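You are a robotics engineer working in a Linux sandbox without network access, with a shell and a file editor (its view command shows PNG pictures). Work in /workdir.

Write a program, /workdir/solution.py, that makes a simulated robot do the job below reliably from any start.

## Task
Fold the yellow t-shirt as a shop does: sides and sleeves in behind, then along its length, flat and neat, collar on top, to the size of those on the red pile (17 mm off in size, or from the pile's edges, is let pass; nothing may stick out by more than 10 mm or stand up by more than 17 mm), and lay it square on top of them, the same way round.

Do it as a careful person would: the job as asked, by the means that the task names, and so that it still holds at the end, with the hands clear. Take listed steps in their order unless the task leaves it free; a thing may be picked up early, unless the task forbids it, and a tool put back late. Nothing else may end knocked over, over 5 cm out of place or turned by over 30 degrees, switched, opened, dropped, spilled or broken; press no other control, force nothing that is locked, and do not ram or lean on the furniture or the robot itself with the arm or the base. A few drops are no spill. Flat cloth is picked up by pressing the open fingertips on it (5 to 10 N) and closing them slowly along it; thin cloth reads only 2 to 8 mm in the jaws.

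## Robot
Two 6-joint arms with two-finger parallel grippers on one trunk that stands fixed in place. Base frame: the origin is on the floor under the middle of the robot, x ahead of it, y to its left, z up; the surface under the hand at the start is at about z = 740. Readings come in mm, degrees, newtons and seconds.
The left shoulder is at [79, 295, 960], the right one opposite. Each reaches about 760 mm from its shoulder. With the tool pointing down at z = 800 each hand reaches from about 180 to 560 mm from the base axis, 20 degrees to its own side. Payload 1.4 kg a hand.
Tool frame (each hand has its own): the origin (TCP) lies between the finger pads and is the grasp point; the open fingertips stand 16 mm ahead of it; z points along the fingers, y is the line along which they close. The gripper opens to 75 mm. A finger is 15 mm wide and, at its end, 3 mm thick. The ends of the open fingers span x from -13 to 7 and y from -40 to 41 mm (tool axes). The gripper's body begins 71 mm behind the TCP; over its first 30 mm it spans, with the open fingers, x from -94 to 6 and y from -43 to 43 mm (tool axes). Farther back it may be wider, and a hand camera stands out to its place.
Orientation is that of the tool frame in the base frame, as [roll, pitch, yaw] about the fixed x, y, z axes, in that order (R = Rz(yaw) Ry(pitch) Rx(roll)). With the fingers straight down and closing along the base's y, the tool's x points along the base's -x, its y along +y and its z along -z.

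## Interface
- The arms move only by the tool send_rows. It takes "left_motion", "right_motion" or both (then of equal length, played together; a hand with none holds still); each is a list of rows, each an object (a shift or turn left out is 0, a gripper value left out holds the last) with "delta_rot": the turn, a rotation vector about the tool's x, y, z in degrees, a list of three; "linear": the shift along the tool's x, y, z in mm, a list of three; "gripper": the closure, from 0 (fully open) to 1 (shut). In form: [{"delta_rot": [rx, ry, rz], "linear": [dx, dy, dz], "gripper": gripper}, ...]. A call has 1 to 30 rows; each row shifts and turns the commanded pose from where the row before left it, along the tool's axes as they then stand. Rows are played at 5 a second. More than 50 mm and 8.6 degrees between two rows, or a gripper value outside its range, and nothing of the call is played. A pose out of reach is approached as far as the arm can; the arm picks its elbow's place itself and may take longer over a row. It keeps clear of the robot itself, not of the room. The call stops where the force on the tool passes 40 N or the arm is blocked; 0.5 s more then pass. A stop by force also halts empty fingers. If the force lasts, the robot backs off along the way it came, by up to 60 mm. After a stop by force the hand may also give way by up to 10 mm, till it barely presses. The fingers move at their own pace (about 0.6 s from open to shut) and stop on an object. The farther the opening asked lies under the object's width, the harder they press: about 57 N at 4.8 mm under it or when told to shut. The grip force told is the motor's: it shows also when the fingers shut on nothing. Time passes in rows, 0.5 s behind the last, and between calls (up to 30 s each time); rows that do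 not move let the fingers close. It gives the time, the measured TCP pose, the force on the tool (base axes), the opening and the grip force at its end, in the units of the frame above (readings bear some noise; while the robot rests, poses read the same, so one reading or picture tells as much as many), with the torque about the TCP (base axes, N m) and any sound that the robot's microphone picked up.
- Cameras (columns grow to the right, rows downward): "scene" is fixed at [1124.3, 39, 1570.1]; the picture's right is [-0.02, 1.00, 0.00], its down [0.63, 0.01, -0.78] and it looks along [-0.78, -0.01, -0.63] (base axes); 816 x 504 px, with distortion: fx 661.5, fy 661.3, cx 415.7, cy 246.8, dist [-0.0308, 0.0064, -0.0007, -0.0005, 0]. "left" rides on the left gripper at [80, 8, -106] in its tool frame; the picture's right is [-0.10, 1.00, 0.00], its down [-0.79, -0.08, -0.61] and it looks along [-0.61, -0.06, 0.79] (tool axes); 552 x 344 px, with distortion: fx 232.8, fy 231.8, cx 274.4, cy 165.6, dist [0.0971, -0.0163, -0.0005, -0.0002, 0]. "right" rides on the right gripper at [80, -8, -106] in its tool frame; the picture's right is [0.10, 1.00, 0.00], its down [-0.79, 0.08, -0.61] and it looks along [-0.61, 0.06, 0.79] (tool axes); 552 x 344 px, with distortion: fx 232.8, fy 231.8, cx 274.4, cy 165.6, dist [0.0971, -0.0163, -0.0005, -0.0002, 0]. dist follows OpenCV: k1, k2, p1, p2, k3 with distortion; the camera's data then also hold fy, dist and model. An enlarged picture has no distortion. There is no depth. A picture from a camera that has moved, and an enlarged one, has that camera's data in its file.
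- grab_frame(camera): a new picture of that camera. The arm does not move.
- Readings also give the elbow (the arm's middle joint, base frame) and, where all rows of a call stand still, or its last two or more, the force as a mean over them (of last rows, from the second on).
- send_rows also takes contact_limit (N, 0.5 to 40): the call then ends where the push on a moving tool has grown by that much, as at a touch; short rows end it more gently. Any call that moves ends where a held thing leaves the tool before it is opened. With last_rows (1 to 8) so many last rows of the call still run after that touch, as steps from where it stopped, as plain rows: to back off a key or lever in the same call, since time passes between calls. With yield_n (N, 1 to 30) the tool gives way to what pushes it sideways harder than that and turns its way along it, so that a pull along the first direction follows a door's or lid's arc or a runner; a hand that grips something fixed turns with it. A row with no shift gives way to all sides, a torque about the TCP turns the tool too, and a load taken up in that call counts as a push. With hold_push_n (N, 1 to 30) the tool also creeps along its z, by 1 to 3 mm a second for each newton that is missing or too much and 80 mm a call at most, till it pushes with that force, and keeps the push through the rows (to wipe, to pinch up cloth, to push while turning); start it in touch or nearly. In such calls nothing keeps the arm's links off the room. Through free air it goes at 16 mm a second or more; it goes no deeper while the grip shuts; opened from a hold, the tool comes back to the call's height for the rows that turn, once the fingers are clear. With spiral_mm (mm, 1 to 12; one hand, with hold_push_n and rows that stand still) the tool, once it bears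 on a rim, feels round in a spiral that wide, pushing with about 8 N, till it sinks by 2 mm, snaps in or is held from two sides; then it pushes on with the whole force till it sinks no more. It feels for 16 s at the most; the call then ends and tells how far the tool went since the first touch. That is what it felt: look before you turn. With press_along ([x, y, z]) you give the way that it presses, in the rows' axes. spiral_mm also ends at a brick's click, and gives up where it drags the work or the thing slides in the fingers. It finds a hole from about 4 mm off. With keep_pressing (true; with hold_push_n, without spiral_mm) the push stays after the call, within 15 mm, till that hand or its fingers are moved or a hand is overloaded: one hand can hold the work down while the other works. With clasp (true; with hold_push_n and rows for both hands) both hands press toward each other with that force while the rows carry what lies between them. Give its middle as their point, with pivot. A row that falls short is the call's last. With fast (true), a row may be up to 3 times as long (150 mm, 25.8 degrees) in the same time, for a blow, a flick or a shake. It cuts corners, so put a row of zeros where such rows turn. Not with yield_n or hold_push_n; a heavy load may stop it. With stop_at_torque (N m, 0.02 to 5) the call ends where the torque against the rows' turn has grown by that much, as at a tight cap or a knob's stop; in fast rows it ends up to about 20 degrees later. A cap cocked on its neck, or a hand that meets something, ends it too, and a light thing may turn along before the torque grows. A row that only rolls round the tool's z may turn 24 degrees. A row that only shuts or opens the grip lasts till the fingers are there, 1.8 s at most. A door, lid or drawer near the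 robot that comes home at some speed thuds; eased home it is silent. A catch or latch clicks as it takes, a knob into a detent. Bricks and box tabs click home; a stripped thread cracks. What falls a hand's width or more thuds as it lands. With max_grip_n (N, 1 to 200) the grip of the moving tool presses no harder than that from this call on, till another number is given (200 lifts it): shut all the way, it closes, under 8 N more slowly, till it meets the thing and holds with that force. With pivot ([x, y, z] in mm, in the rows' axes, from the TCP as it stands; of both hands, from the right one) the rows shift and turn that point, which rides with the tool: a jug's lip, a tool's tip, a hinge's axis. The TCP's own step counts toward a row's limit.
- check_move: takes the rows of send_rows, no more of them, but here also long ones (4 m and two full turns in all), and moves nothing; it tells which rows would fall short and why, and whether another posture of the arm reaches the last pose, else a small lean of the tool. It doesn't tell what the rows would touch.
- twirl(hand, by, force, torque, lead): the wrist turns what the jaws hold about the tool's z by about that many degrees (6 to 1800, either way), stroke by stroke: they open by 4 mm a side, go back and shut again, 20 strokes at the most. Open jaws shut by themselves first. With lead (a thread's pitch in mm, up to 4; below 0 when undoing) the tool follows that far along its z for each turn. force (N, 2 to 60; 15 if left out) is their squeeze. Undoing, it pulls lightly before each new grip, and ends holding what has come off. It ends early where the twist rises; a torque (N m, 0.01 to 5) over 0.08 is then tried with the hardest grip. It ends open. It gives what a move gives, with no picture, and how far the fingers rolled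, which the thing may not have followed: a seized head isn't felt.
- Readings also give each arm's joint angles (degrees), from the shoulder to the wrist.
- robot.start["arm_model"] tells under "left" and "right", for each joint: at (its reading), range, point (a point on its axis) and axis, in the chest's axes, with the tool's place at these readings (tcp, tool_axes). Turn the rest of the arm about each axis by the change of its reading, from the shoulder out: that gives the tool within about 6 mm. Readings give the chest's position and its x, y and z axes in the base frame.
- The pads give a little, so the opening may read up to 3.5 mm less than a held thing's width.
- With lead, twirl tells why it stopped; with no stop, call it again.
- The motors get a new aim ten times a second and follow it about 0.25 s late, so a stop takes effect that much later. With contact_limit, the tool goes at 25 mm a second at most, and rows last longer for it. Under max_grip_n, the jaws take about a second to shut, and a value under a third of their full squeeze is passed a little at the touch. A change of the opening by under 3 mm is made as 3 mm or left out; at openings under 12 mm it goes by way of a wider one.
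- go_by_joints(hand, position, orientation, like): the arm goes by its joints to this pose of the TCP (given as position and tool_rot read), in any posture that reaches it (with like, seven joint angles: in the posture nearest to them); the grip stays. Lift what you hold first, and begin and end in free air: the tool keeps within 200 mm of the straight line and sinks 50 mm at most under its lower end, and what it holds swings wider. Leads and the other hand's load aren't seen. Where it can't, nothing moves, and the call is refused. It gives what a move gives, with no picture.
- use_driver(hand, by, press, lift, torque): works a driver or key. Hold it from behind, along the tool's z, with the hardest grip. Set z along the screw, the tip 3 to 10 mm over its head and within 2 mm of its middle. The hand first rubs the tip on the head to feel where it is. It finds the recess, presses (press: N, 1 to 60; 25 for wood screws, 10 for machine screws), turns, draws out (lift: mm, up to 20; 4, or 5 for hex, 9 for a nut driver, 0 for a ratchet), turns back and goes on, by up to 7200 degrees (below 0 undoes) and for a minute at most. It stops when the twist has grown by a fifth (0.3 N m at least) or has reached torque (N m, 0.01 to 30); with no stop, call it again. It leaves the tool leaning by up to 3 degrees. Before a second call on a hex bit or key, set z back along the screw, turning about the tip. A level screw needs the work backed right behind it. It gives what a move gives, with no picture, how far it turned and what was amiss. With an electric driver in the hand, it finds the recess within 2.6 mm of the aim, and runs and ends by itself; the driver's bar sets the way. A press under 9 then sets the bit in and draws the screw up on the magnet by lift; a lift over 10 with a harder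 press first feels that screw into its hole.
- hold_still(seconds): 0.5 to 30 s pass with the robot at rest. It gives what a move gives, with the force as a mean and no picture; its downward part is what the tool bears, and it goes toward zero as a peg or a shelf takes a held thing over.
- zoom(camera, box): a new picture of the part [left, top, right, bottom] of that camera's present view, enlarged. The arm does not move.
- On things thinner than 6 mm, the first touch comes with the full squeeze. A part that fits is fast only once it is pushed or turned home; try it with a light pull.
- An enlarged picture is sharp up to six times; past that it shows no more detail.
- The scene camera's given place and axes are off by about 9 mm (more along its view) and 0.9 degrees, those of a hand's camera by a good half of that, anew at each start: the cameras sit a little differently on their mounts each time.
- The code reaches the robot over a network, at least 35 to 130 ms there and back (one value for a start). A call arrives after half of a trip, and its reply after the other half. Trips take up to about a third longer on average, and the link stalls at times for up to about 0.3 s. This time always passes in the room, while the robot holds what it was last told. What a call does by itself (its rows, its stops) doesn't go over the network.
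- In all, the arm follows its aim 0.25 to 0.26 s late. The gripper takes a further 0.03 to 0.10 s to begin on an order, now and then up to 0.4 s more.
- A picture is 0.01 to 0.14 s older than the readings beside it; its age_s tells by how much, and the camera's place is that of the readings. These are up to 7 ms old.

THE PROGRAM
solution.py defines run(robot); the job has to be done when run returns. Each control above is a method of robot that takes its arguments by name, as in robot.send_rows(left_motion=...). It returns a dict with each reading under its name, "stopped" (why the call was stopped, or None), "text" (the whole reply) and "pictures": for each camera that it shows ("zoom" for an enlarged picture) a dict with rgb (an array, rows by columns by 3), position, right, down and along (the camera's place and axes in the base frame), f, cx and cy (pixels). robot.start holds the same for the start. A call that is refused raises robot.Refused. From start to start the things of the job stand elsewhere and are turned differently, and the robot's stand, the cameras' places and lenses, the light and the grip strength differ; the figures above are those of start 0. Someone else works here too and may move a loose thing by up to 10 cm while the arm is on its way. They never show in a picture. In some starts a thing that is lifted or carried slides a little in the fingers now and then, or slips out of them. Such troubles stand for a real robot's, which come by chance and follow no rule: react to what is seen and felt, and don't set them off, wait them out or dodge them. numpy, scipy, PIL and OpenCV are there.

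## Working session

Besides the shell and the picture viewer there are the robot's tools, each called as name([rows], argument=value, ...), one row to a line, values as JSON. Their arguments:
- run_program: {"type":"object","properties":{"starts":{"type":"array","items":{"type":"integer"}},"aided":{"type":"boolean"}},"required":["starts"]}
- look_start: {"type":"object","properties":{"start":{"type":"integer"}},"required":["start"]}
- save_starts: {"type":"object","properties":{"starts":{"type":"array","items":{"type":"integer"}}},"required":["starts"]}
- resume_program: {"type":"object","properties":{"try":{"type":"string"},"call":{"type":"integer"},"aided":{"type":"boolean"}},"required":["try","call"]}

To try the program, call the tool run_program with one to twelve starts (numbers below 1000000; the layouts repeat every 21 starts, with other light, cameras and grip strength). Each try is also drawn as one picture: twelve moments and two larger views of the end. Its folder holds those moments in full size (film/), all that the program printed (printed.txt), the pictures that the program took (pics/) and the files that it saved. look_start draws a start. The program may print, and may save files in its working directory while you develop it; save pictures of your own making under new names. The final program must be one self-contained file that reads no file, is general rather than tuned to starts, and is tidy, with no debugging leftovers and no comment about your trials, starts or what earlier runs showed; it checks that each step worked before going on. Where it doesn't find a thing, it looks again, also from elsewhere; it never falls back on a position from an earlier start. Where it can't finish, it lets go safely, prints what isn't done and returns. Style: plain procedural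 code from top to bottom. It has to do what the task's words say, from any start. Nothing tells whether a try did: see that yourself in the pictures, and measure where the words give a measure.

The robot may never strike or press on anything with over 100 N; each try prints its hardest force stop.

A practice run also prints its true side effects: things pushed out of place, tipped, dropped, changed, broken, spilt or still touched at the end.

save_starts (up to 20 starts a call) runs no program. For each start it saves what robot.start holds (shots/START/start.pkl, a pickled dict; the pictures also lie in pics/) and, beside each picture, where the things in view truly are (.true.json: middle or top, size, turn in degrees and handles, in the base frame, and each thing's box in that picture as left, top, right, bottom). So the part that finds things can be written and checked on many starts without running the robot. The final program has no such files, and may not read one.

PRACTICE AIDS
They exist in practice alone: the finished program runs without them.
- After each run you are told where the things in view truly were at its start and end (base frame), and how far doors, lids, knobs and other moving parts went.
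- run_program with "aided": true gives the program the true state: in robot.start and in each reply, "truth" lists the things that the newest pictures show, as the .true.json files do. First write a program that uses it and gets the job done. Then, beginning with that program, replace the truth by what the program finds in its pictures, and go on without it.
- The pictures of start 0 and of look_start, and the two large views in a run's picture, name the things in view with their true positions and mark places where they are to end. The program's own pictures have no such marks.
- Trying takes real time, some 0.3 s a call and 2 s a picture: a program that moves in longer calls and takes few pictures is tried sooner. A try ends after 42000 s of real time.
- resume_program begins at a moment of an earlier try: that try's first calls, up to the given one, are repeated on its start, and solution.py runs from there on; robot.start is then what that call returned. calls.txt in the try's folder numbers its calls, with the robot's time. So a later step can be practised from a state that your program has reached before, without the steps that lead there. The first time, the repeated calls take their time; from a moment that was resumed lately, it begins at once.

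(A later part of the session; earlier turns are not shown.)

```bash
cd /workdir/dev; cat parts/p1_arm.py
```

```text
# ---------------------------------------------------------------- the arms

JOINT_LOW = np.array([-148.0, -88, 24, -88, 20, -118])
JOINT_HIGH = np.array([173.0, 118, 175, 88, 160, 118])
STIFFNESS = np.array([80.0, 80, 80, 10, 10, 10])         # N m per radian
UPPER_ARM, FOREARM, FOREARM_CRANK, WRIST = 264.0, 252.3, 13.76, 73.8
WRIST_TO_TIP = np.array([47.0, 0, 182.5])                # tool axes; the tip is midway between the fingertips
TIP_TO_TCP = np.array([-3.0, 0, -16])
FULL_OPENING = 75.0
PLATFORM = np.array([[-60.0, -420, 833], [180, 420, 893]])
# Balls that cover a gripper and its camera: place from the tip in tool axes, and radius.
HAND_BALLS = np.array([[77.0, 0, -122, 20], [30, 0, -140, 16], [-47, 0, -135, 34], [-12, 30, -98, 16],
                       [-12, -30, -98, 16], [-82, 30, -98, 16], [-82, -30, -98, 16], [-18, 0, -55, 18]])
BALL_RADII = np.r_[[40.0, 40, 52, 40, 40, 42, 40, 36], HAND_BALLS[:, 3]]
PARKED = np.array([-55.0, -15, 95, 75, 90, 0])


def arm_model(hand, errors):
    """An arm with these errors: of its joints (offset, sag, play), of its camera and of its root."""
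    offset, sag, play, camera_shift, camera_turn, shift, tilt = np.split(errors, [6, 12, 18, 21, 24, 27])
    return SimpleNamespace(side=SIDE[hand], root=[60, 300 * SIDE[hand], 960] + shift, upright=twist(np.r_[tilt, 0]),
                           offset=offset, sag=sag, play=play, camera_shift=camera_shift, camera_turn=camera_turn)


AS_TOLD = {hand: arm_model(hand, np.zeros(29)) for hand in HANDS}


def arm_chain(arm, q):
    """For joint angles: a point on each joint's axis, the axes, the tip's place and the tool's axes."""
    q, s = np.moveaxis(np.asarray(q, float), -1, 0), arm.side
    plane = arm.upright @ turn(2, -s * q[0])
    shoulder = arm.root + 20 * plane[..., 0]
    elbow = shoulder + UPPER_ARM * (plane @ turn(1, q[1]))[..., 2]
    knuckle = elbow + FOREARM * (plane @ turn(1, q[1] + q[2] - FOREARM_CRANK))[..., 2]
    pitched = plane @ turn(1, q[1] + q[2] + q[3])
    wrist = knuckle + WRIST * pitched[..., 2]
    tool = pitched @ turn(0, -s * (q[4] - 90)) @ turn(2, -s * q[5])
    points = np.stack([shoulder - 20 * plane[..., 0], shoulder, elbow, knuckle, wrist, wrist], -2)
    axes = np.stack([-s * plane[..., 2]] + 3 * [plane[..., 1]] + [-s * pitched[..., 0], -s * tool[..., 2]], -2)
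    return points, axes, wrist + tool @ WRIST_TO_TIP, tool


def tip_pose(arm, q):
    return arm_chain(arm, q)[2:]


def joints_for(arm, tip, tool):
    """Joint angles for a pose; beyond the arm's reach the elbow comes out straight, outside its range."""
    s = arm.side
    wrist = (tip - tool @ WRIST_TO_TIP - arm.root) @ arm.upright
    swing = bearing(wrist)
    m = turn(2, -swing) @ (arm.upright.T @ tool)
    pitch = (np.arctan2(m[..., 0, 2], m[..., 2, 2]) + 1) % (2 * np.pi) - 1
    out = length(wrist[..., :2]) - 20 - WRIST * np.sin(pitch)
    up = wrist[..., 2] - WRIST * np.cos(pitch)
    bend = np.arccos(np.clip((out ** 2 + up ** 2 - UPPER_ARM ** 2 - FOREARM ** 2) / (2 * UPPER_ARM * FOREARM), -1, 1))
    shoulder = np.degrees(np.arctan2(out, up) - np.arctan2(FOREARM * np.sin(bend), UPPER_ARM + FOREARM * np.cos(bend)))
    elbow = np.degrees(bend) + FOREARM_CRANK
    return np.stack([-s * swing, shoulder, elbow, np.degrees(pitch) - shoulder - elbow,
                     90 + s * np.degrees(np.arcsin(np.clip(m[..., 1, 2], -1, 1))),
                     -s * np.degrees(np.arctan2(m[..., 1, 0], m[..., 1, 1]))], -1)


def pointing_down(yaw, lean=0.0, roll=0.0):
    """Tool axes with the fingers down and leaning toward yaw; with no roll the jaws close across that way."""
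    return turn(2, yaw) @ turn(1, 180 - np.asarray(lean, float)) @ turn(2, roll)


def joint_room(arm, q):
    return np.minimum(q - arm.offset - JOINT_LOW, JOINT_HIGH - q + arm.offset).min(-1)


def arm_balls(arm, q):
    points, axes, tip, tool = arm_chain(arm, q)
    _, shoulder, elbow, knuckle, wrist, _ = np.moveaxis(points, -2, 0)
    links = [(2 * shoulder + elbow) / 3, (shoulder + 2 * elbow) / 3, elbow, (2 * elbow + knuckle) / 3,
             (elbow + 2 * knuckle) / 3, knuckle, wrist + 60 * arm.side * axes[..., 4, :], wrist]
    return np.concatenate([np.stack(links, -2), tip[..., None, :] + HAND_BALLS[:, :3] @ np.swapaxes(tool, -1, -2)], -2)


def room_around(balls, floor):
    """Least gap from an arm to the robot's platform and to the level `floor`."""
    outside = np.maximum(np.maximum(PLATFORM[0] - balls, balls - PLATFORM[1]), 0)
    return (np.minimum(length(outside) - 14, balls[..., 2] - floor) - BALL_RADII)[..., 2:].min(-1)


def room_between(balls, others):
    squares = (balls ** 2).sum(-1)[..., None] + (others ** 2).sum(-1)[..., None, :] - 2 * balls @ np.swapaxes(others, -1, -2)
    return (np.sqrt(np.abs(squares)) - BALL_RADII[:, None] - BALL_RADII).min((-1, -2))


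def weight_torques(arm, q):
    """Torque of the arm's own weight about each joint, N m."""
    points, axes, _, tool = arm_chain(arm, q)
    _, shoulder, elbow, knuckle, wrist, _ = np.moveaxis(points, -2, 0)
    masses = [(1.4, (shoulder + elbow) / 2), (0.95, (elbow + knuckle) / 2), (0.46, 0.2 * knuckle + 0.8 * wrist),
              (0.38, wrist), (0.7, wrist + tool @ [5, 0, 80])]
    return sum((np.cross(place[..., None, :] - points, [0, 0, -0.00981 * mass]) * axes).sum(-1) * (np.arange(6) <= link)
               for link, (mass, place) in enumerate(masses, 1))


def joint_error(arm, torques):
    """How far the joints truly stand from their readings."""
    return arm.offset + arm.sag * torques + arm.play * np.tanh(torques / 0.05)


def pushing(arm, q, force):
    """The joint aim with which the soft arm, held at q, pushes its tip with this force."""
    points, axes, tip, _ = arm_chain(arm, q)
    return q + np.degrees((np.cross(tip[..., None, :] - points, force) * axes).sum(-1) / 1000 / STIFFNESS)


def as_read(arm, q):
    return q - joint_error(arm, weight_torques(arm, q))


def as_true(arm, q):
    return q + joint_error(arm, weight_torques(arm, q))


def read_joints(reply, hand):
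    tool = Rotation.from_euler("xyz", reply[hand + "_tool_rot"], degrees=True).as_matrix()
    return joints_for(AS_TOLD[hand], reply[hand + "_position"] - tool @ TIP_TO_TCP, tool)


def joints_now(bot, hand):
    return as_true(bot.arms[hand], read_joints(bot.reply, hand))


def joints_aimed(bot, hand):
    return as_true(bot.arms[hand], bot.aim[hand])


def tip_now(bot, hand):
    return tip_pose(bot.arms[hand], joints_now(bot, hand))[0]


def row_steps(hand, path):
    """Shifts and turns of the TCP, in its own axes, along a path of joint angles."""
    tip, tool = tip_pose(AS_TOLD[hand], path)
    back = np.swapaxes(tool[:-1], 1, 2)
    shifts = (back @ np.diff(tip + tool @ TIP_TO_TCP, axis=0)[..., None])[..., 0]
    return shifts, Rotation.from_matrix(back @ tool[1:]).as_rotvec(degrees=True)


def play(bot, paths, openings=(), speed=220.0):
    """Move the hands together through true joint angles, with an opening (or None) for each step.

    Steps too long for one row at this speed (mm a second, one for all steps or for each) are divided.
    Tells whether the move ran to its end.
    """
    count = max(len(path) for path in paths.values())
    paths = {hand: np.vstack([bot.aim[hand], as_read(bot.arms[hand], np.array(path))])[np.minimum(np.arange(count + 1), len(path))]
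             for hand, path in paths.items()}
    parts = np.ones(count, int)
    for hand, path in paths.items():
        beyond_reach = np.maximum(JOINT_LOW[2] - path[1:, 2:3], 0)
        path[1:] = np.clip(path[1:] + beyond_reach * [0, -0.5, 1, -0.5, 0, 0], JOINT_LOW, JOINT_HIGH - 1.5)
        shifts, turns = row_steps(hand, path)
        parts = np.maximum(parts, np.ceil(np.maximum(5 * length(shifts) / speed, length(turns) / 17) - 0.1).astype(int))
    rows = {}
    for hand, path in paths.items():
        fine = np.vstack([path[:1]] + [between(a, b, n) for a, b, n in zip(path, path[1:], parts)])
        rows[hand] = [{"linear": s.tolist(), "delta_rot": t.tolist()} for s, t in zip(*row_steps(hand, fine))]
        for index, opening in zip(np.cumsum(parts) - parts, openings):
            if opening is not None:
                rows[hand][index]["gripper"] = float(1 - opening / FULL_OPENING)
        bot.aim[hand] = path[-1]
    fast = any(length(row["linear"]) > 49.9 or length(row["delta_rot"]) > 8.55 for hand in rows for row in rows[hand])
    for first in range(0, parts.sum(), 30):
        bot.reply = bot.robot.send_rows(**{hand + "_motion": rows[hand][first:first + 30] for hand in rows}, fast=bool(fast))
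        if bot.reply["stopped"] or "out of reach" in bot.reply["text"]:
            for hand in rows:
                bot.aim[hand] = read_joints(bot.reply, hand)
                bot.aim_lost.add(hand)
            return False
    return True


def shortfall(gaps):
    """By how much the gaps along each way (the last axis) get smaller than nothing and than they are at its ends."""
    return np.maximum(np.minimum(np.minimum(gaps[..., 0], gaps[..., -1]), 0)[..., None] - gaps, 0).max(-1)


def travel(bot, goals, opening=None):
    """Bring hands through free air to these joint angles, by a way on which the arms meet nothing."""
    ways, balls, costs = {}, {}, {}
    for hand, arm in bot.arms.items():
        start = joints_aimed(bot, hand)
        goal = goals.get(hand, start)
        detours = np.random.default_rng(0).normal([0, -10, 0, 0, 0, 0], [22, 18, 18, 20, 15, 10], (150, 6))
        vias = np.vstack([(start + goal) / 2, start, goal, (start + goal) / 2 + detours, start + detours[:40], goal + detours[:40]])
        vias = np.clip(vias, JOINT_LOW + 4, JOINT_HIGH - 4) if hand in goals else start[None]
        q = np.swapaxes(np.concatenate([np.linspace(start, vias, 9), between(vias, goal, 8)]), 0, 1)
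        own = arm_balls(arm, q)
        cost = (shortfall(room_around(own, bot.table_z + 60) - 5) + shortfall(tip_pose(arm, q)[0][..., 2] - bot.table_z - 130)
                + (np.diff(q, axis=1) ** 2).sum((1, 2)) / 500)
        kept = np.unique(np.r_[np.argsort(cost)[:90:3], np.arange(min(len(q), 3))])
        ways[hand], balls[hand], costs[hand] = q[kept], own[kept], cost[kept]
    total = costs["left"][:, None] + costs["right"] + shortfall(room_between(balls["left"][:, None], balls["right"]) - 28)
    best = dict(zip(HANDS, np.unravel_index(total.argmin(), total.shape)))
    return play(bot, {hand: ways[hand][best[hand], [4, 8, 12, 16]] for hand in goals}, [opening], 480)


def regain_aim(bot):
    """After a move that was cut short the commanded pose is unknown: command a known one."""
    for hand in sorted(bot.aim_lost):
        tip, tool = tip_pose(AS_TOLD[hand], bot.aim[hand])
        try:
            bot.reply = bot.robot.go_by_joints(hand=hand, position=(tip + tool @ TIP_TO_TCP).tolist(),
                                               orientation=Rotation.from_matrix(tool).as_euler("xyz", degrees=True).tolist(),
                                               like=bot.reply[hand + "_joint angles"])
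            bot.aim_lost.discard(hand)
        except bot.robot.Refused:
            bot.aim[hand] = read_joints(bot.reply, hand)
```

```bash
cd /workdir/dev; cat ed1.py; cat t_next.py | head -40; grep -n "def find_patch" -A42 parts/p2_sight.py
```

```text
import re
def sub(f,a,b,n=1):
    p=f'/workdir/dev/parts/{f}.py'; s=open(p).read(); assert s.count(a)>=1 and (n==0 or s.count(a)==n),(f,a,s.count(a)); open(p,'w').write(s.replace(a,b))
def between_(f,a,b,new):
    p=f'/workdir/dev/parts/{f}.py'; s=open(p).read(); i=s.index(a); j=s.index(b,i) if b else len(s); open(p,'w').write(s[:i]+new+s[j:])
"""What the present spread() would do in recorded states."""
import os; os.environ['OPENBLAS_NUM_THREADS']='1'
from dbg import *
import lib,glob,io,contextlib,re
from t_feas import blob
from multiprocessing import Pool
class Stop(Exception): pass
def states(runs,prev,nxt):
    for r in sorted(p for a in runs for p in glob.glob(f'/workdir/runs/{a}_*')):
        L=[e for e in load(r) if e[1] in('note:look','note:move')]; lays=[np.array(m.split(),float) for m in re.findall(r'MOVE (?:line|ends|cuffs|shoulders|hem) strain \S+ cost \S+ \[([^]]*)\]',open(r+'/printed.txt').read())]; j=-1
        for i,e in enumerate(L[:-1]):
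            j+=e[1]=='note:move' and e[2]['kind'] in('line','ends','cuffs','shoulders','hem')
            if e[1]=='note:look' and e[2]['what'] in prev and L[i+1][2].get('kind') in nxt:
                yield os.path.basename(r).replace('_start',':')+f'#{e[0]}',{k:e[2][k] for k in('bot','outline','truth','what')},lays[j]
def one(a):
    name,k,lay=a; bot=SimpleNamespace(**k['bot'],reply={'time_s':0}); s=blob(k['outline']); y=[t for t in k['truth'] if 'yellow' in t['name']][0]; own=np.array(y['own_corners'])[:,:2]
    v=np.array(y['neck'][:2])-own[2:].mean(0); b=own[3]-own[2]; up=bool(v[0]*b[1]-v[1]*b[0]>0)
    last=SimpleNamespace(kind=k['what'],lay=lay,neck=moved(lay,50)[:2] if k['what']=='shoulders' else None,face_up=up if k['what']=='shoulders' else None)
    src=__import__('inspect').getsource(lib.spread).replace('find_shirt(bot, None, 8), None, []','S, LAST, [LAST.kind]').replace('last = move if carry_out(bot, move) else None','return move')
    G=dict(vars(lib),S=s,LAST=last,shows_front=lambda *a:up); exec(src,G); t=time.process_time()
    with contextlib.redirect_stdout(io.StringIO()): m=G['spread'](bot)
    if isinstance(m,tuple): return f'{name} READY'
    g=[tip_pose(bot.arms[h],p[0])[0][:2] for h,p in m.paths.items()]
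    return f"{name} {k['what']} {'U' if up else 'D'} -> {m.kind} cost {getattr(m,'cost',0):.0f} strain {m.strain:.0f} lay {getattr(m,'lay',[0,0,0])[2]:.0f} up {m.face_up} "+' '.join('%s%.0f'%('HHCC'[length(own-p).argmin()],length(own-p).min()) for p in g)+f' {time.process_time()-t:.0f}s'
if __name__=='__main__':
    with Pool(2) as p:
        for r in p.imap(one,list(states(*(a.split(',') for a in sys.argv[1:4])))): print(r,flush=True)
382:def find_patch(bot, colour, z, near, name):
383-    """Look for a coloured thing round the points `near`, or all over the table; look again till it is seen whole."""
384-    everywhere = np.mgrid[100:800:35, -750:750:35].reshape(2, -1).T.astype(float)
385-    everywhere = everywhere[table_room(bot, everywhere) > 0]
386-    views, shape = [], None
387-    for _ in range(6):
388-        new = look_at(bot, everywhere if near is None else near, views)
389-        if not new:
390-            break
391-        views += new if views else [snap(bot, "scene")] + new
392-        patch = colour_map(bot, views, colour, z)
393-        shape = shape_of(patch) if patch.sum() * CELL ** 2 > 8000 else None
394-        near = None if shape is None else map_points(np.argwhere(np.abs(shape.distance - 10) < 15))
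395-    if shape is None:
396-        raise GiveUp(f"the {name} was not found")
397-    shape.views = views
398-    return shape
```

```bash
cd /workdir; ls; ls dev | tr '\n' ' '; wc -l dev/parts/*.py; cat dev/ed1.py; cat dev/build.py
```

```text
dev
pics
runs
shots
solution.py
start0
view
__pycache__ both.sh build.py cal0.py cal1.py cal2.py collars.pkl collars2.pkl dbg.py e30.py e31.py e32.py e33.py e34.py ed1.py ed2.py ed3.py ends.pkl ex.py ex2.py hooks.py kin.py layouts.pkl lib.py mk16.py mkset.py mock.py mot0.py neckR.pkl parts parts_A parts_A2 parts_B parts_C parts_old1 parts_old2 parts_old3 parts_old4 parts_old5 peeks.py py rec.py set016.pkl setA.pkl sets.py sheet.py show.py show2.py show3.py show4.py show5.py show6.py show7.py show8.py show9.py slides.pkl summ.py t_carry.py t_cg.py t_close.py t_col.py t_cuff.py t_drag.py t_drawn.py t_face.py t_face2.py t_face3.py t_face4.py t_face5.py t_feas.py t_fric.py t_gap.py t_h2.py t_hard.py t_height.py t_held.py t_hull.py t_lay.py t_lay2.py t_lay3.py t_lay4.py t_layouts.py t_map.py t_match.py t_neck.py t_neck2.py t_new.py t_next.py t_off.py t_pile.py t_pile2.py t_pile3.py t_pile4.py t_pile5.py t_pile6.py t_plan.py t_pose.py t_rec.py t_rep.py t_scene.py t_set.py t_sh.py t_slide.py t_slide2.py t_tip.py t_tow.py t_tow2.py t_towfit.py t_towoff.py t_track.py t_tug.py t_tug2.py t_verd.py t_ws.py t_x10.py t_x3.py t_x4.py t_x5.py t_x6.py t_x9.py v.py vis0.py widths.py x1.py x2.py x3.py x4.py x5.py x6.py x7.py x8.py    110 dev/parts/p0_head.py
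   215 dev/parts/p1_arm.py
   398 dev/parts/p2_sight.py
   234 dev/parts/p2z_shape.py
   465 dev/parts/p3_hands.py
   324 dev/parts/p4_spread.py
   255 dev/parts/p5_fold.py
   189 dev/parts/p6_pile.py
    27 dev/parts/p7_run.py
  2217 total
import re
def sub(f,a,b,n=1):
    p=f'/workdir/dev/parts/{f}.py'; s=open(p).read(); assert s.count(a)>=1 and (n==0 or s.count(a)==n),(f,a,s.count(a)); open(p,'w').write(s.replace(a,b))
def between_(f,a,b,new):
    p=f'/workdir/dev/parts/{f}.py'; s=open(p).read(); i=s.index(a); j=s.index(b,i) if b else len(s); open(p,'w').write(s[:i]+new+s[j:])
"""build.py [dev|final]"""
import glob,sys,re
src='\n\n'.join(open(f).read() for f in sorted(glob.glob('/workdir/dev/parts/p*.py')))
rec=open('/workdir/dev/rec.py').read(); rec=rec[rec.index('import time'):rec.index('def load')]
dev=src+'\n\n'+rec+open('/workdir/dev/hooks.py').read()
open('/workdir/dev/lib.py','w').write(dev)
if sys.argv[1:]==['dev']: open('/workdir/solution.py','w').write(dev)
if sys.argv[1:]==['final']: open('/workdir/solution.py','w').write(''.join(l for l in src.splitlines(True) if not l.rstrip().endswith('#DEV')))
```

```bash
cd /workdir/dev; cat parts/p0_head.py parts/p1_arm.py
```

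```text
"""Spread a crumpled yellow t-shirt, fold it as a shop does and lay it on the red pile.

Lengths are in mm and angles in degrees; places are in the robot's base frame.
"""
import itertools
from types import SimpleNamespace

import cv2
import numpy as np
from scipy import ndimage
from scipy.optimize import least_squares, minimize
from scipy.spatial import cKDTree
from scipy.spatial.transform import Rotation

HANDS = ("left", "right")
SIDE = {"left": 1, "right": -1}
OTHER = {"left": "right", "right": "left"}
TABLE_HEIGHT = 740.0
PATIENCE = 2600.0                                        # seconds, after which no more is tried


class GiveUp(Exception):
    """A step could not be done; the text says which."""


class Spoilt(GiveUp):
    """The shirt doesn't lie as it should, and has to be spread out afresh."""


# ---------------------------------------------------------------- geometry

def turn(axis, degrees):
    """Rotation matrices about x, y or z (axis 0, 1 or 2)."""
    a = np.radians(np.asarray(degrees, float))
    i, j = (axis + 1) % 3, (axis + 2) % 3
    m = np.zeros(a.shape + (3, 3))
    m[..., axis, axis] = 1
    m[..., i, i] = m[..., j, j] = np.cos(a)
    m[..., j, i] = np.sin(a)
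    m[..., i, j] = -np.sin(a)
    return m


def twist(vector):
    return Rotation.from_rotvec(vector, degrees=True).as_matrix()


def length(v):
    return np.linalg.norm(v, axis=-1)


def unit(v):
    return v / np.maximum(length(v), 1e-9)[..., None]


def bearing(v):
    return np.degrees(np.arctan2(v[..., 1], v[..., 0]))


def heading(degrees):
    a = np.radians(degrees)
    return np.stack([np.cos(a), np.sin(a)], -1)


def wrap(degrees, period=360):
    return (degrees + period / 2) % period - period / 2


def at_height(xy, z):
    xy = np.asarray(xy, float)
    return np.stack(np.broadcast_arrays(xy[..., 0], xy[..., 1], z), -1)


def to_table(pose, points):
    """Points given in a flat frame (x, y, turn), as places on the table."""
    return np.asarray(points, float) @ turn(2, pose[2])[:2, :2].T + pose[:2]


def from_table(pose, points):
    return (np.asarray(points, float) - pose[:2]) @ turn(2, pose[2])[:2, :2]


def placed(poses, points):
    """Points given in each of many flat frames, as places on the table."""
    points = np.asarray(points, float)
    along = heading(poses[:, None, 2])
    return poses[:, None, :2] + along * points[:, :1] + along[..., ::-1] * [-1, 1] * points[:, 1:]


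def moved(poses, x, y=0.0, degrees=0.0):
    """One or many flat frames, shifted along their own axes and then turned."""
    along = heading(poses[..., 2])
    return at_height(poses[..., :2] + x * along + y * along[..., ::-1] * [-1, 1], poses[..., 2] + degrees)


def mirrored(point):
    return np.array([point, point], float) * [[1, 1], [1, -1]]


def corners_of(size):
    return np.asarray(size) / 2 * [[1, 1], [-1, 1], [-1, -1], [1, -1]]


def between(a, b, count):
    """So many even steps from a, left out, to b."""
    return np.linspace(a, b, max(int(np.ceil(count)), 1) + 1)[1:]


def disk(radius):
    return cv2.getStructuringElement(cv2.MORPH_ELLIPSE, (2 * radius + 1, 2 * radius + 1))
# ---------------------------------------------------------------- the arms

JOINT_LOW = np.array([-148.0, -88, 24, -88, 20, -118])
JOINT_HIGH = np.array([173.0, 118, 175, 88, 160, 118])
STIFFNESS = np.array([80.0, 80, 80, 10, 10, 10])         # N m per radian
UPPER_ARM, FOREARM, FOREARM_CRANK, WRIST = 264.0, 252.3, 13.76, 73.8
WRIST_TO_TIP = np.array([47.0, 0, 182.5])                # tool axes; the tip is midway between the fingertips
TIP_TO_TCP = np.array([-3.0, 0, -16])
FULL_OPENING = 75.0
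PLATFORM = np.array([[-60.0, -420, 833], [180, 420, 893]])
# Balls that cover a gripper and its camera: place from the tip in tool axes, and radius.
HAND_BALLS = np.array([[77.0, 0, -122, 20], [30, 0, -140, 16], [-47, 0, -135, 34], [-12, 30, -98, 16],
                       [-12, -30, -98, 16], [-82, 30, -98, 16], [-82, -30, -98, 16], [-18, 0, -55, 18]])
BALL_RADII = np.r_[[40.0, 40, 52, 40, 40, 42, 40, 36], HAND_BALLS[:, 3]]
PARKED = np.array([-55.0, -15, 95, 75, 90, 0])


def arm_model(hand, errors):
    """An arm with these errors: of its joints (offset, sag, play), of its camera and of its root."""
    offset, sag, play, camera_shift, camera_turn, shift, tilt = np.split(errors, [6, 12, 18, 21, 24, 27])
    return SimpleNamespace(side=SIDE[hand], root=[60, 300 * SIDE[hand], 960] + shift, upright=twist(np.r_[tilt, 0]),
                           offset=offset, sag=sag, play=play, camera_shift=camera_shift, camera_turn=camera_turn)


AS_TOLD = {hand: arm_model(hand, np.zeros(29)) for hand in HANDS}


def arm_chain(arm, q):
    """For joint angles: a point on each joint's axis, the axes, the tip's place and the tool's axes."""
    q, s = np.moveaxis(np.asarray(q, float), -1, 0), arm.side
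    plane = arm.upright @ turn(2, -s * q[0])
    shoulder = arm.root + 20 * plane[..., 0]
    elbow = shoulder + UPPER_ARM * (plane @ turn(1, q[1]))[..., 2]
    knuckle = elbow + FOREARM * (plane @ turn(1, q[1] + q[2] - FOREARM_CRANK))[..., 2]
    pitched = plane @ turn(1, q[1] + q[2] + q[3])
    wrist = knuckle + WRIST * pitched[..., 2]
    tool = pitched @ turn(0, -s * (q[4] - 90)) @ turn(2, -s * q[5])
    points = np.stack([shoulder - 20 * plane[..., 0], shoulder, elbow, knuckle, wrist, wrist], -2)
    axes = np.stack([-s * plane[..., 2]] + 3 * [plane[..., 1]] + [-s * pitched[..., 0], -s * tool[..., 2]], -2)
    return points, axes, wrist + tool @ WRIST_TO_TIP, tool


def tip_pose(arm, q):
    return arm_chain(arm, q)[2:]


def joints_for(arm, tip, tool):
    """Joint angles for a pose; beyond the arm's reach the elbow comes out straight, outside its range."""
    s = arm.side
    wrist = (tip - tool @ WRIST_TO_TIP - arm.root) @ arm.upright
    swing = bearing(wrist)
    m = turn(2, -swing) @ (arm.upright.T @ tool)
    pitch = (np.arctan2(m[..., 0, 2], m[..., 2, 2]) + 1) % (2 * np.pi) - 1
    out = length(wrist[..., :2]) - 20 - WRIST * np.sin(pitch)
    up = wrist[..., 2] - WRIST * np.cos(pitch)
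    bend = np.arccos(np.clip((out ** 2 + up ** 2 - UPPER_ARM ** 2 - FOREARM ** 2) / (2 * UPPER_ARM * FOREARM), -1, 1))
    shoulder = np.degrees(np.arctan2(out, up) - np.arctan2(FOREARM * np.sin(bend), UPPER_ARM + FOREARM * np.cos(bend)))
    elbow = np.degrees(bend) + FOREARM_CRANK
    return np.stack([-s * swing, shoulder, elbow, np.degrees(pitch) - shoulder - elbow,
                     90 + s * np.degrees(np.arcsin(np.clip(m[..., 1, 2], -1, 1))),
                     -s * np.degrees(np.arctan2(m[..., 1, 0], m[..., 1, 1]))], -1)


def pointing_down(yaw, lean=0.0, roll=0.0):
    """Tool axes with the fingers down and leaning toward yaw; with no roll the jaws close across that way."""
    return turn(2, yaw) @ turn(1, 180 - np.asarray(lean, float)) @ turn(2, roll)


def joint_room(arm, q):
    return np.minimum(q - arm.offset - JOINT_LOW, JOINT_HIGH - q + arm.offset).min(-1)


def arm_balls(arm, q):
    points, axes, tip, tool = arm_chain(arm, q)
    _, shoulder, elbow, knuckle, wrist, _ = np.moveaxis(points, -2, 0)
    links = [(2 * shoulder + elbow) / 3, (shoulder + 2 * elbow) / 3, elbow, (2 * elbow + knuckle) / 3,
             (elbow + 2 * knuckle) / 3, knuckle, wrist + 60 * arm.side * axes[..., 4, :], wrist]
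    return np.concatenate([np.stack(links, -2), tip[..., None, :] + HAND_BALLS[:, :3] @ np.swapaxes(tool, -1, -2)], -2)


def room_around(balls, floor):
    """Least gap from an arm to the robot's platform and to the level `floor`."""
    outside = np.maximum(np.maximum(PLATFORM[0] - balls, balls - PLATFORM[1]), 0)
    return (np.minimum(length(outside) - 14, balls[..., 2] - floor) - BALL_RADII)[..., 2:].min(-1)


def room_between(balls, others):
    squares = (balls ** 2).sum(-1)[..., None] + (others ** 2).sum(-1)[..., None, :] - 2 * balls @ np.swapaxes(others, -1, -2)
    return (np.sqrt(np.abs(squares)) - BALL_RADII[:, None] - BALL_RADII).min((-1, -2))


def weight_torques(arm, q):
    """Torque of the arm's own weight about each joint, N m."""
    points, axes, _, tool = arm_chain(arm, q)
    _, shoulder, elbow, knuckle, wrist, _ = np.moveaxis(points, -2, 0)
    masses = [(1.4, (shoulder + elbow) / 2), (0.95, (elbow + knuckle) / 2), (0.46, 0.2 * knuckle + 0.8 * wrist),
              (0.38, wrist), (0.7, wrist + tool @ [5, 0, 80])]
    return sum((np.cross(place[..., None, :] - points, [0, 0, -0.00981 * mass]) * axes).sum(-1) * (np.arange(6) <= link)
               for link, (mass, place) in enumerate(masses, 1))


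def joint_error(arm, torques):
    """How far the joints truly stand from their readings."""
    return arm.offset + arm.sag * torques + arm.play * np.tanh(torques / 0.05)


def pushing(arm, q, force):
    """The joint aim with which the soft arm, held at q, pushes its tip with this force."""
    points, axes, tip, _ = arm_chain(arm, q)
    return q + np.degrees((np.cross(tip[..., None, :] - points, force) * axes).sum(-1) / 1000 / STIFFNESS)


def as_read(arm, q):
    return q - joint_error(arm, weight_torques(arm, q))


def as_true(arm, q):
    return q + joint_error(arm, weight_torques(arm, q))


def read_joints(reply, hand):
    tool = Rotation.from_euler("xyz", reply[hand + "_tool_rot"], degrees=True).as_matrix()
    return joints_for(AS_TOLD[hand], reply[hand + "_position"] - tool @ TIP_TO_TCP, tool)


def joints_now(bot, hand):
    return as_true(bot.arms[hand], read_joints(bot.reply, hand))


def joints_aimed(bot, hand):
    return as_true(bot.arms[hand], bot.aim[hand])


def tip_now(bot, hand):
    return tip_pose(bot.arms[hand], joints_now(bot, hand))[0]


def row_steps(hand, path):
    """Shifts and turns of the TCP, in its own axes, along a path of joint angles."""
    tip, tool = tip_pose(AS_TOLD[hand], path)
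    back = np.swapaxes(tool[:-1], 1, 2)
    shifts = (back @ np.diff(tip + tool @ TIP_TO_TCP, axis=0)[..., None])[..., 0]
    return shifts, Rotation.from_matrix(back @ tool[1:]).as_rotvec(degrees=True)


def play(bot, paths, openings=(), speed=220.0):
    """Move the hands together through true joint angles, with an opening (or None) for each step.

    Steps too long for one row at this speed (mm a second, one for all steps or for each) are divided.
    Tells whether the move ran to its end.
    """
    count = max(len(path) for path in paths.values())
    paths = {hand: np.vstack([bot.aim[hand], as_read(bot.arms[hand], np.array(path))])[np.minimum(np.arange(count + 1), len(path))]
             for hand, path in paths.items()}
    parts = np.ones(count, int)
    for hand, path in paths.items():
        beyond_reach = np.maximum(JOINT_LOW[2] - path[1:, 2:3], 0)
        path[1:] = np.clip(path[1:] + beyond_reach * [0, -0.5, 1, -0.5, 0, 0], JOINT_LOW, JOINT_HIGH - 1.5)
        shifts, turns = row_steps(hand, path)
        parts = np.maximum(parts, np.ceil(np.maximum(5 * length(shifts) / speed, length(turns) / 17) - 0.1).astype(int))
    rows = {}
    for hand, path in paths.items():
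        fine = np.vstack([path[:1]] + [between(a, b, n) for a, b, n in zip(path, path[1:], parts)])
        rows[hand] = [{"linear": s.tolist(), "delta_rot": t.tolist()} for s, t in zip(*row_steps(hand, fine))]
        for index, opening in zip(np.cumsum(parts) - parts, openings):
            if opening is not None:
                rows[hand][index]["gripper"] = float(1 - opening / FULL_OPENING)
        bot.aim[hand] = path[-1]
    fast = any(length(row["linear"]) > 49.9 or length(row["delta_rot"]) > 8.55 for hand in rows for row in rows[hand])
    for first in range(0, parts.sum(), 30):
        bot.reply = bot.robot.send_rows(**{hand + "_motion": rows[hand][first:first + 30] for hand in rows}, fast=bool(fast))
        if bot.reply["stopped"] or "out of reach" in bot.reply["text"]:
            for hand in rows:
                bot.aim[hand] = read_joints(bot.reply, hand)
                bot.aim_lost.add(hand)
            return False
    return True


def shortfall(gaps):
    """By how much the gaps along each way (the last axis) get smaller than nothing and than they are at its ends."""
    return np.maximum(np.minimum(np.minimum(gaps[..., 0], gaps[..., -1]), 0)[..., None] - gaps, 0).max(-1)


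def travel(bot, goals, opening=None):
    """Bring hands through free air to these joint angles, by a way on which the arms meet nothing."""
    ways, balls, costs = {}, {}, {}
    for hand, arm in bot.arms.items():
        start = joints_aimed(bot, hand)
        goal = goals.get(hand, start)
        detours = np.random.default_rng(0).normal([0, -10, 0, 0, 0, 0], [22, 18, 18, 20, 15, 10], (150, 6))
        vias = np.vstack([(start + goal) / 2, start, goal, (start + goal) / 2 + detours, start + detours[:40], goal + detours[:40]])
        vias = np.clip(vias, JOINT_LOW + 4, JOINT_HIGH - 4) if hand in goals else start[None]
        q = np.swapaxes(np.concatenate([np.linspace(start, vias, 9), between(vias, goal, 8)]), 0, 1)
        own = arm_balls(arm, q)
        cost = (shortfall(room_around(own, bot.table_z + 60) - 5) + shortfall(tip_pose(arm, q)[0][..., 2] - bot.table_z - 130)
                + (np.diff(q, axis=1) ** 2).sum((1, 2)) / 500)
        kept = np.unique(np.r_[np.argsort(cost)[:90:3], np.arange(min(len(q), 3))])
        ways[hand], balls[hand], costs[hand] = q[kept], own[kept], cost[kept]
    total = costs["left"][:, None] + costs["right"] + shortfall(room_between(balls["left"][:, None], balls["right"]) - 28)
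    best = dict(zip(HANDS, np.unravel_index(total.argmin(), total.shape)))
    return play(bot, {hand: ways[hand][best[hand], [4, 8, 12, 16]] for hand in goals}, [opening], 480)


def regain_aim(bot):
    """After a move that was cut short the commanded pose is unknown: command a known one."""
    for hand in sorted(bot.aim_lost):
        tip, tool = tip_pose(AS_TOLD[hand], bot.aim[hand])
        try:
            bot.reply = bot.robot.go_by_joints(hand=hand, position=(tip + tool @ TIP_TO_TCP).tolist(),
                                               orientation=Rotation.from_matrix(tool).as_euler("xyz", degrees=True).tolist(),
                                               like=bot.reply[hand + "_joint angles"])
            bot.aim_lost.discard(hand)
        except bot.robot.Refused:
            bot.aim[hand] = read_joints(bot.reply, hand)
```

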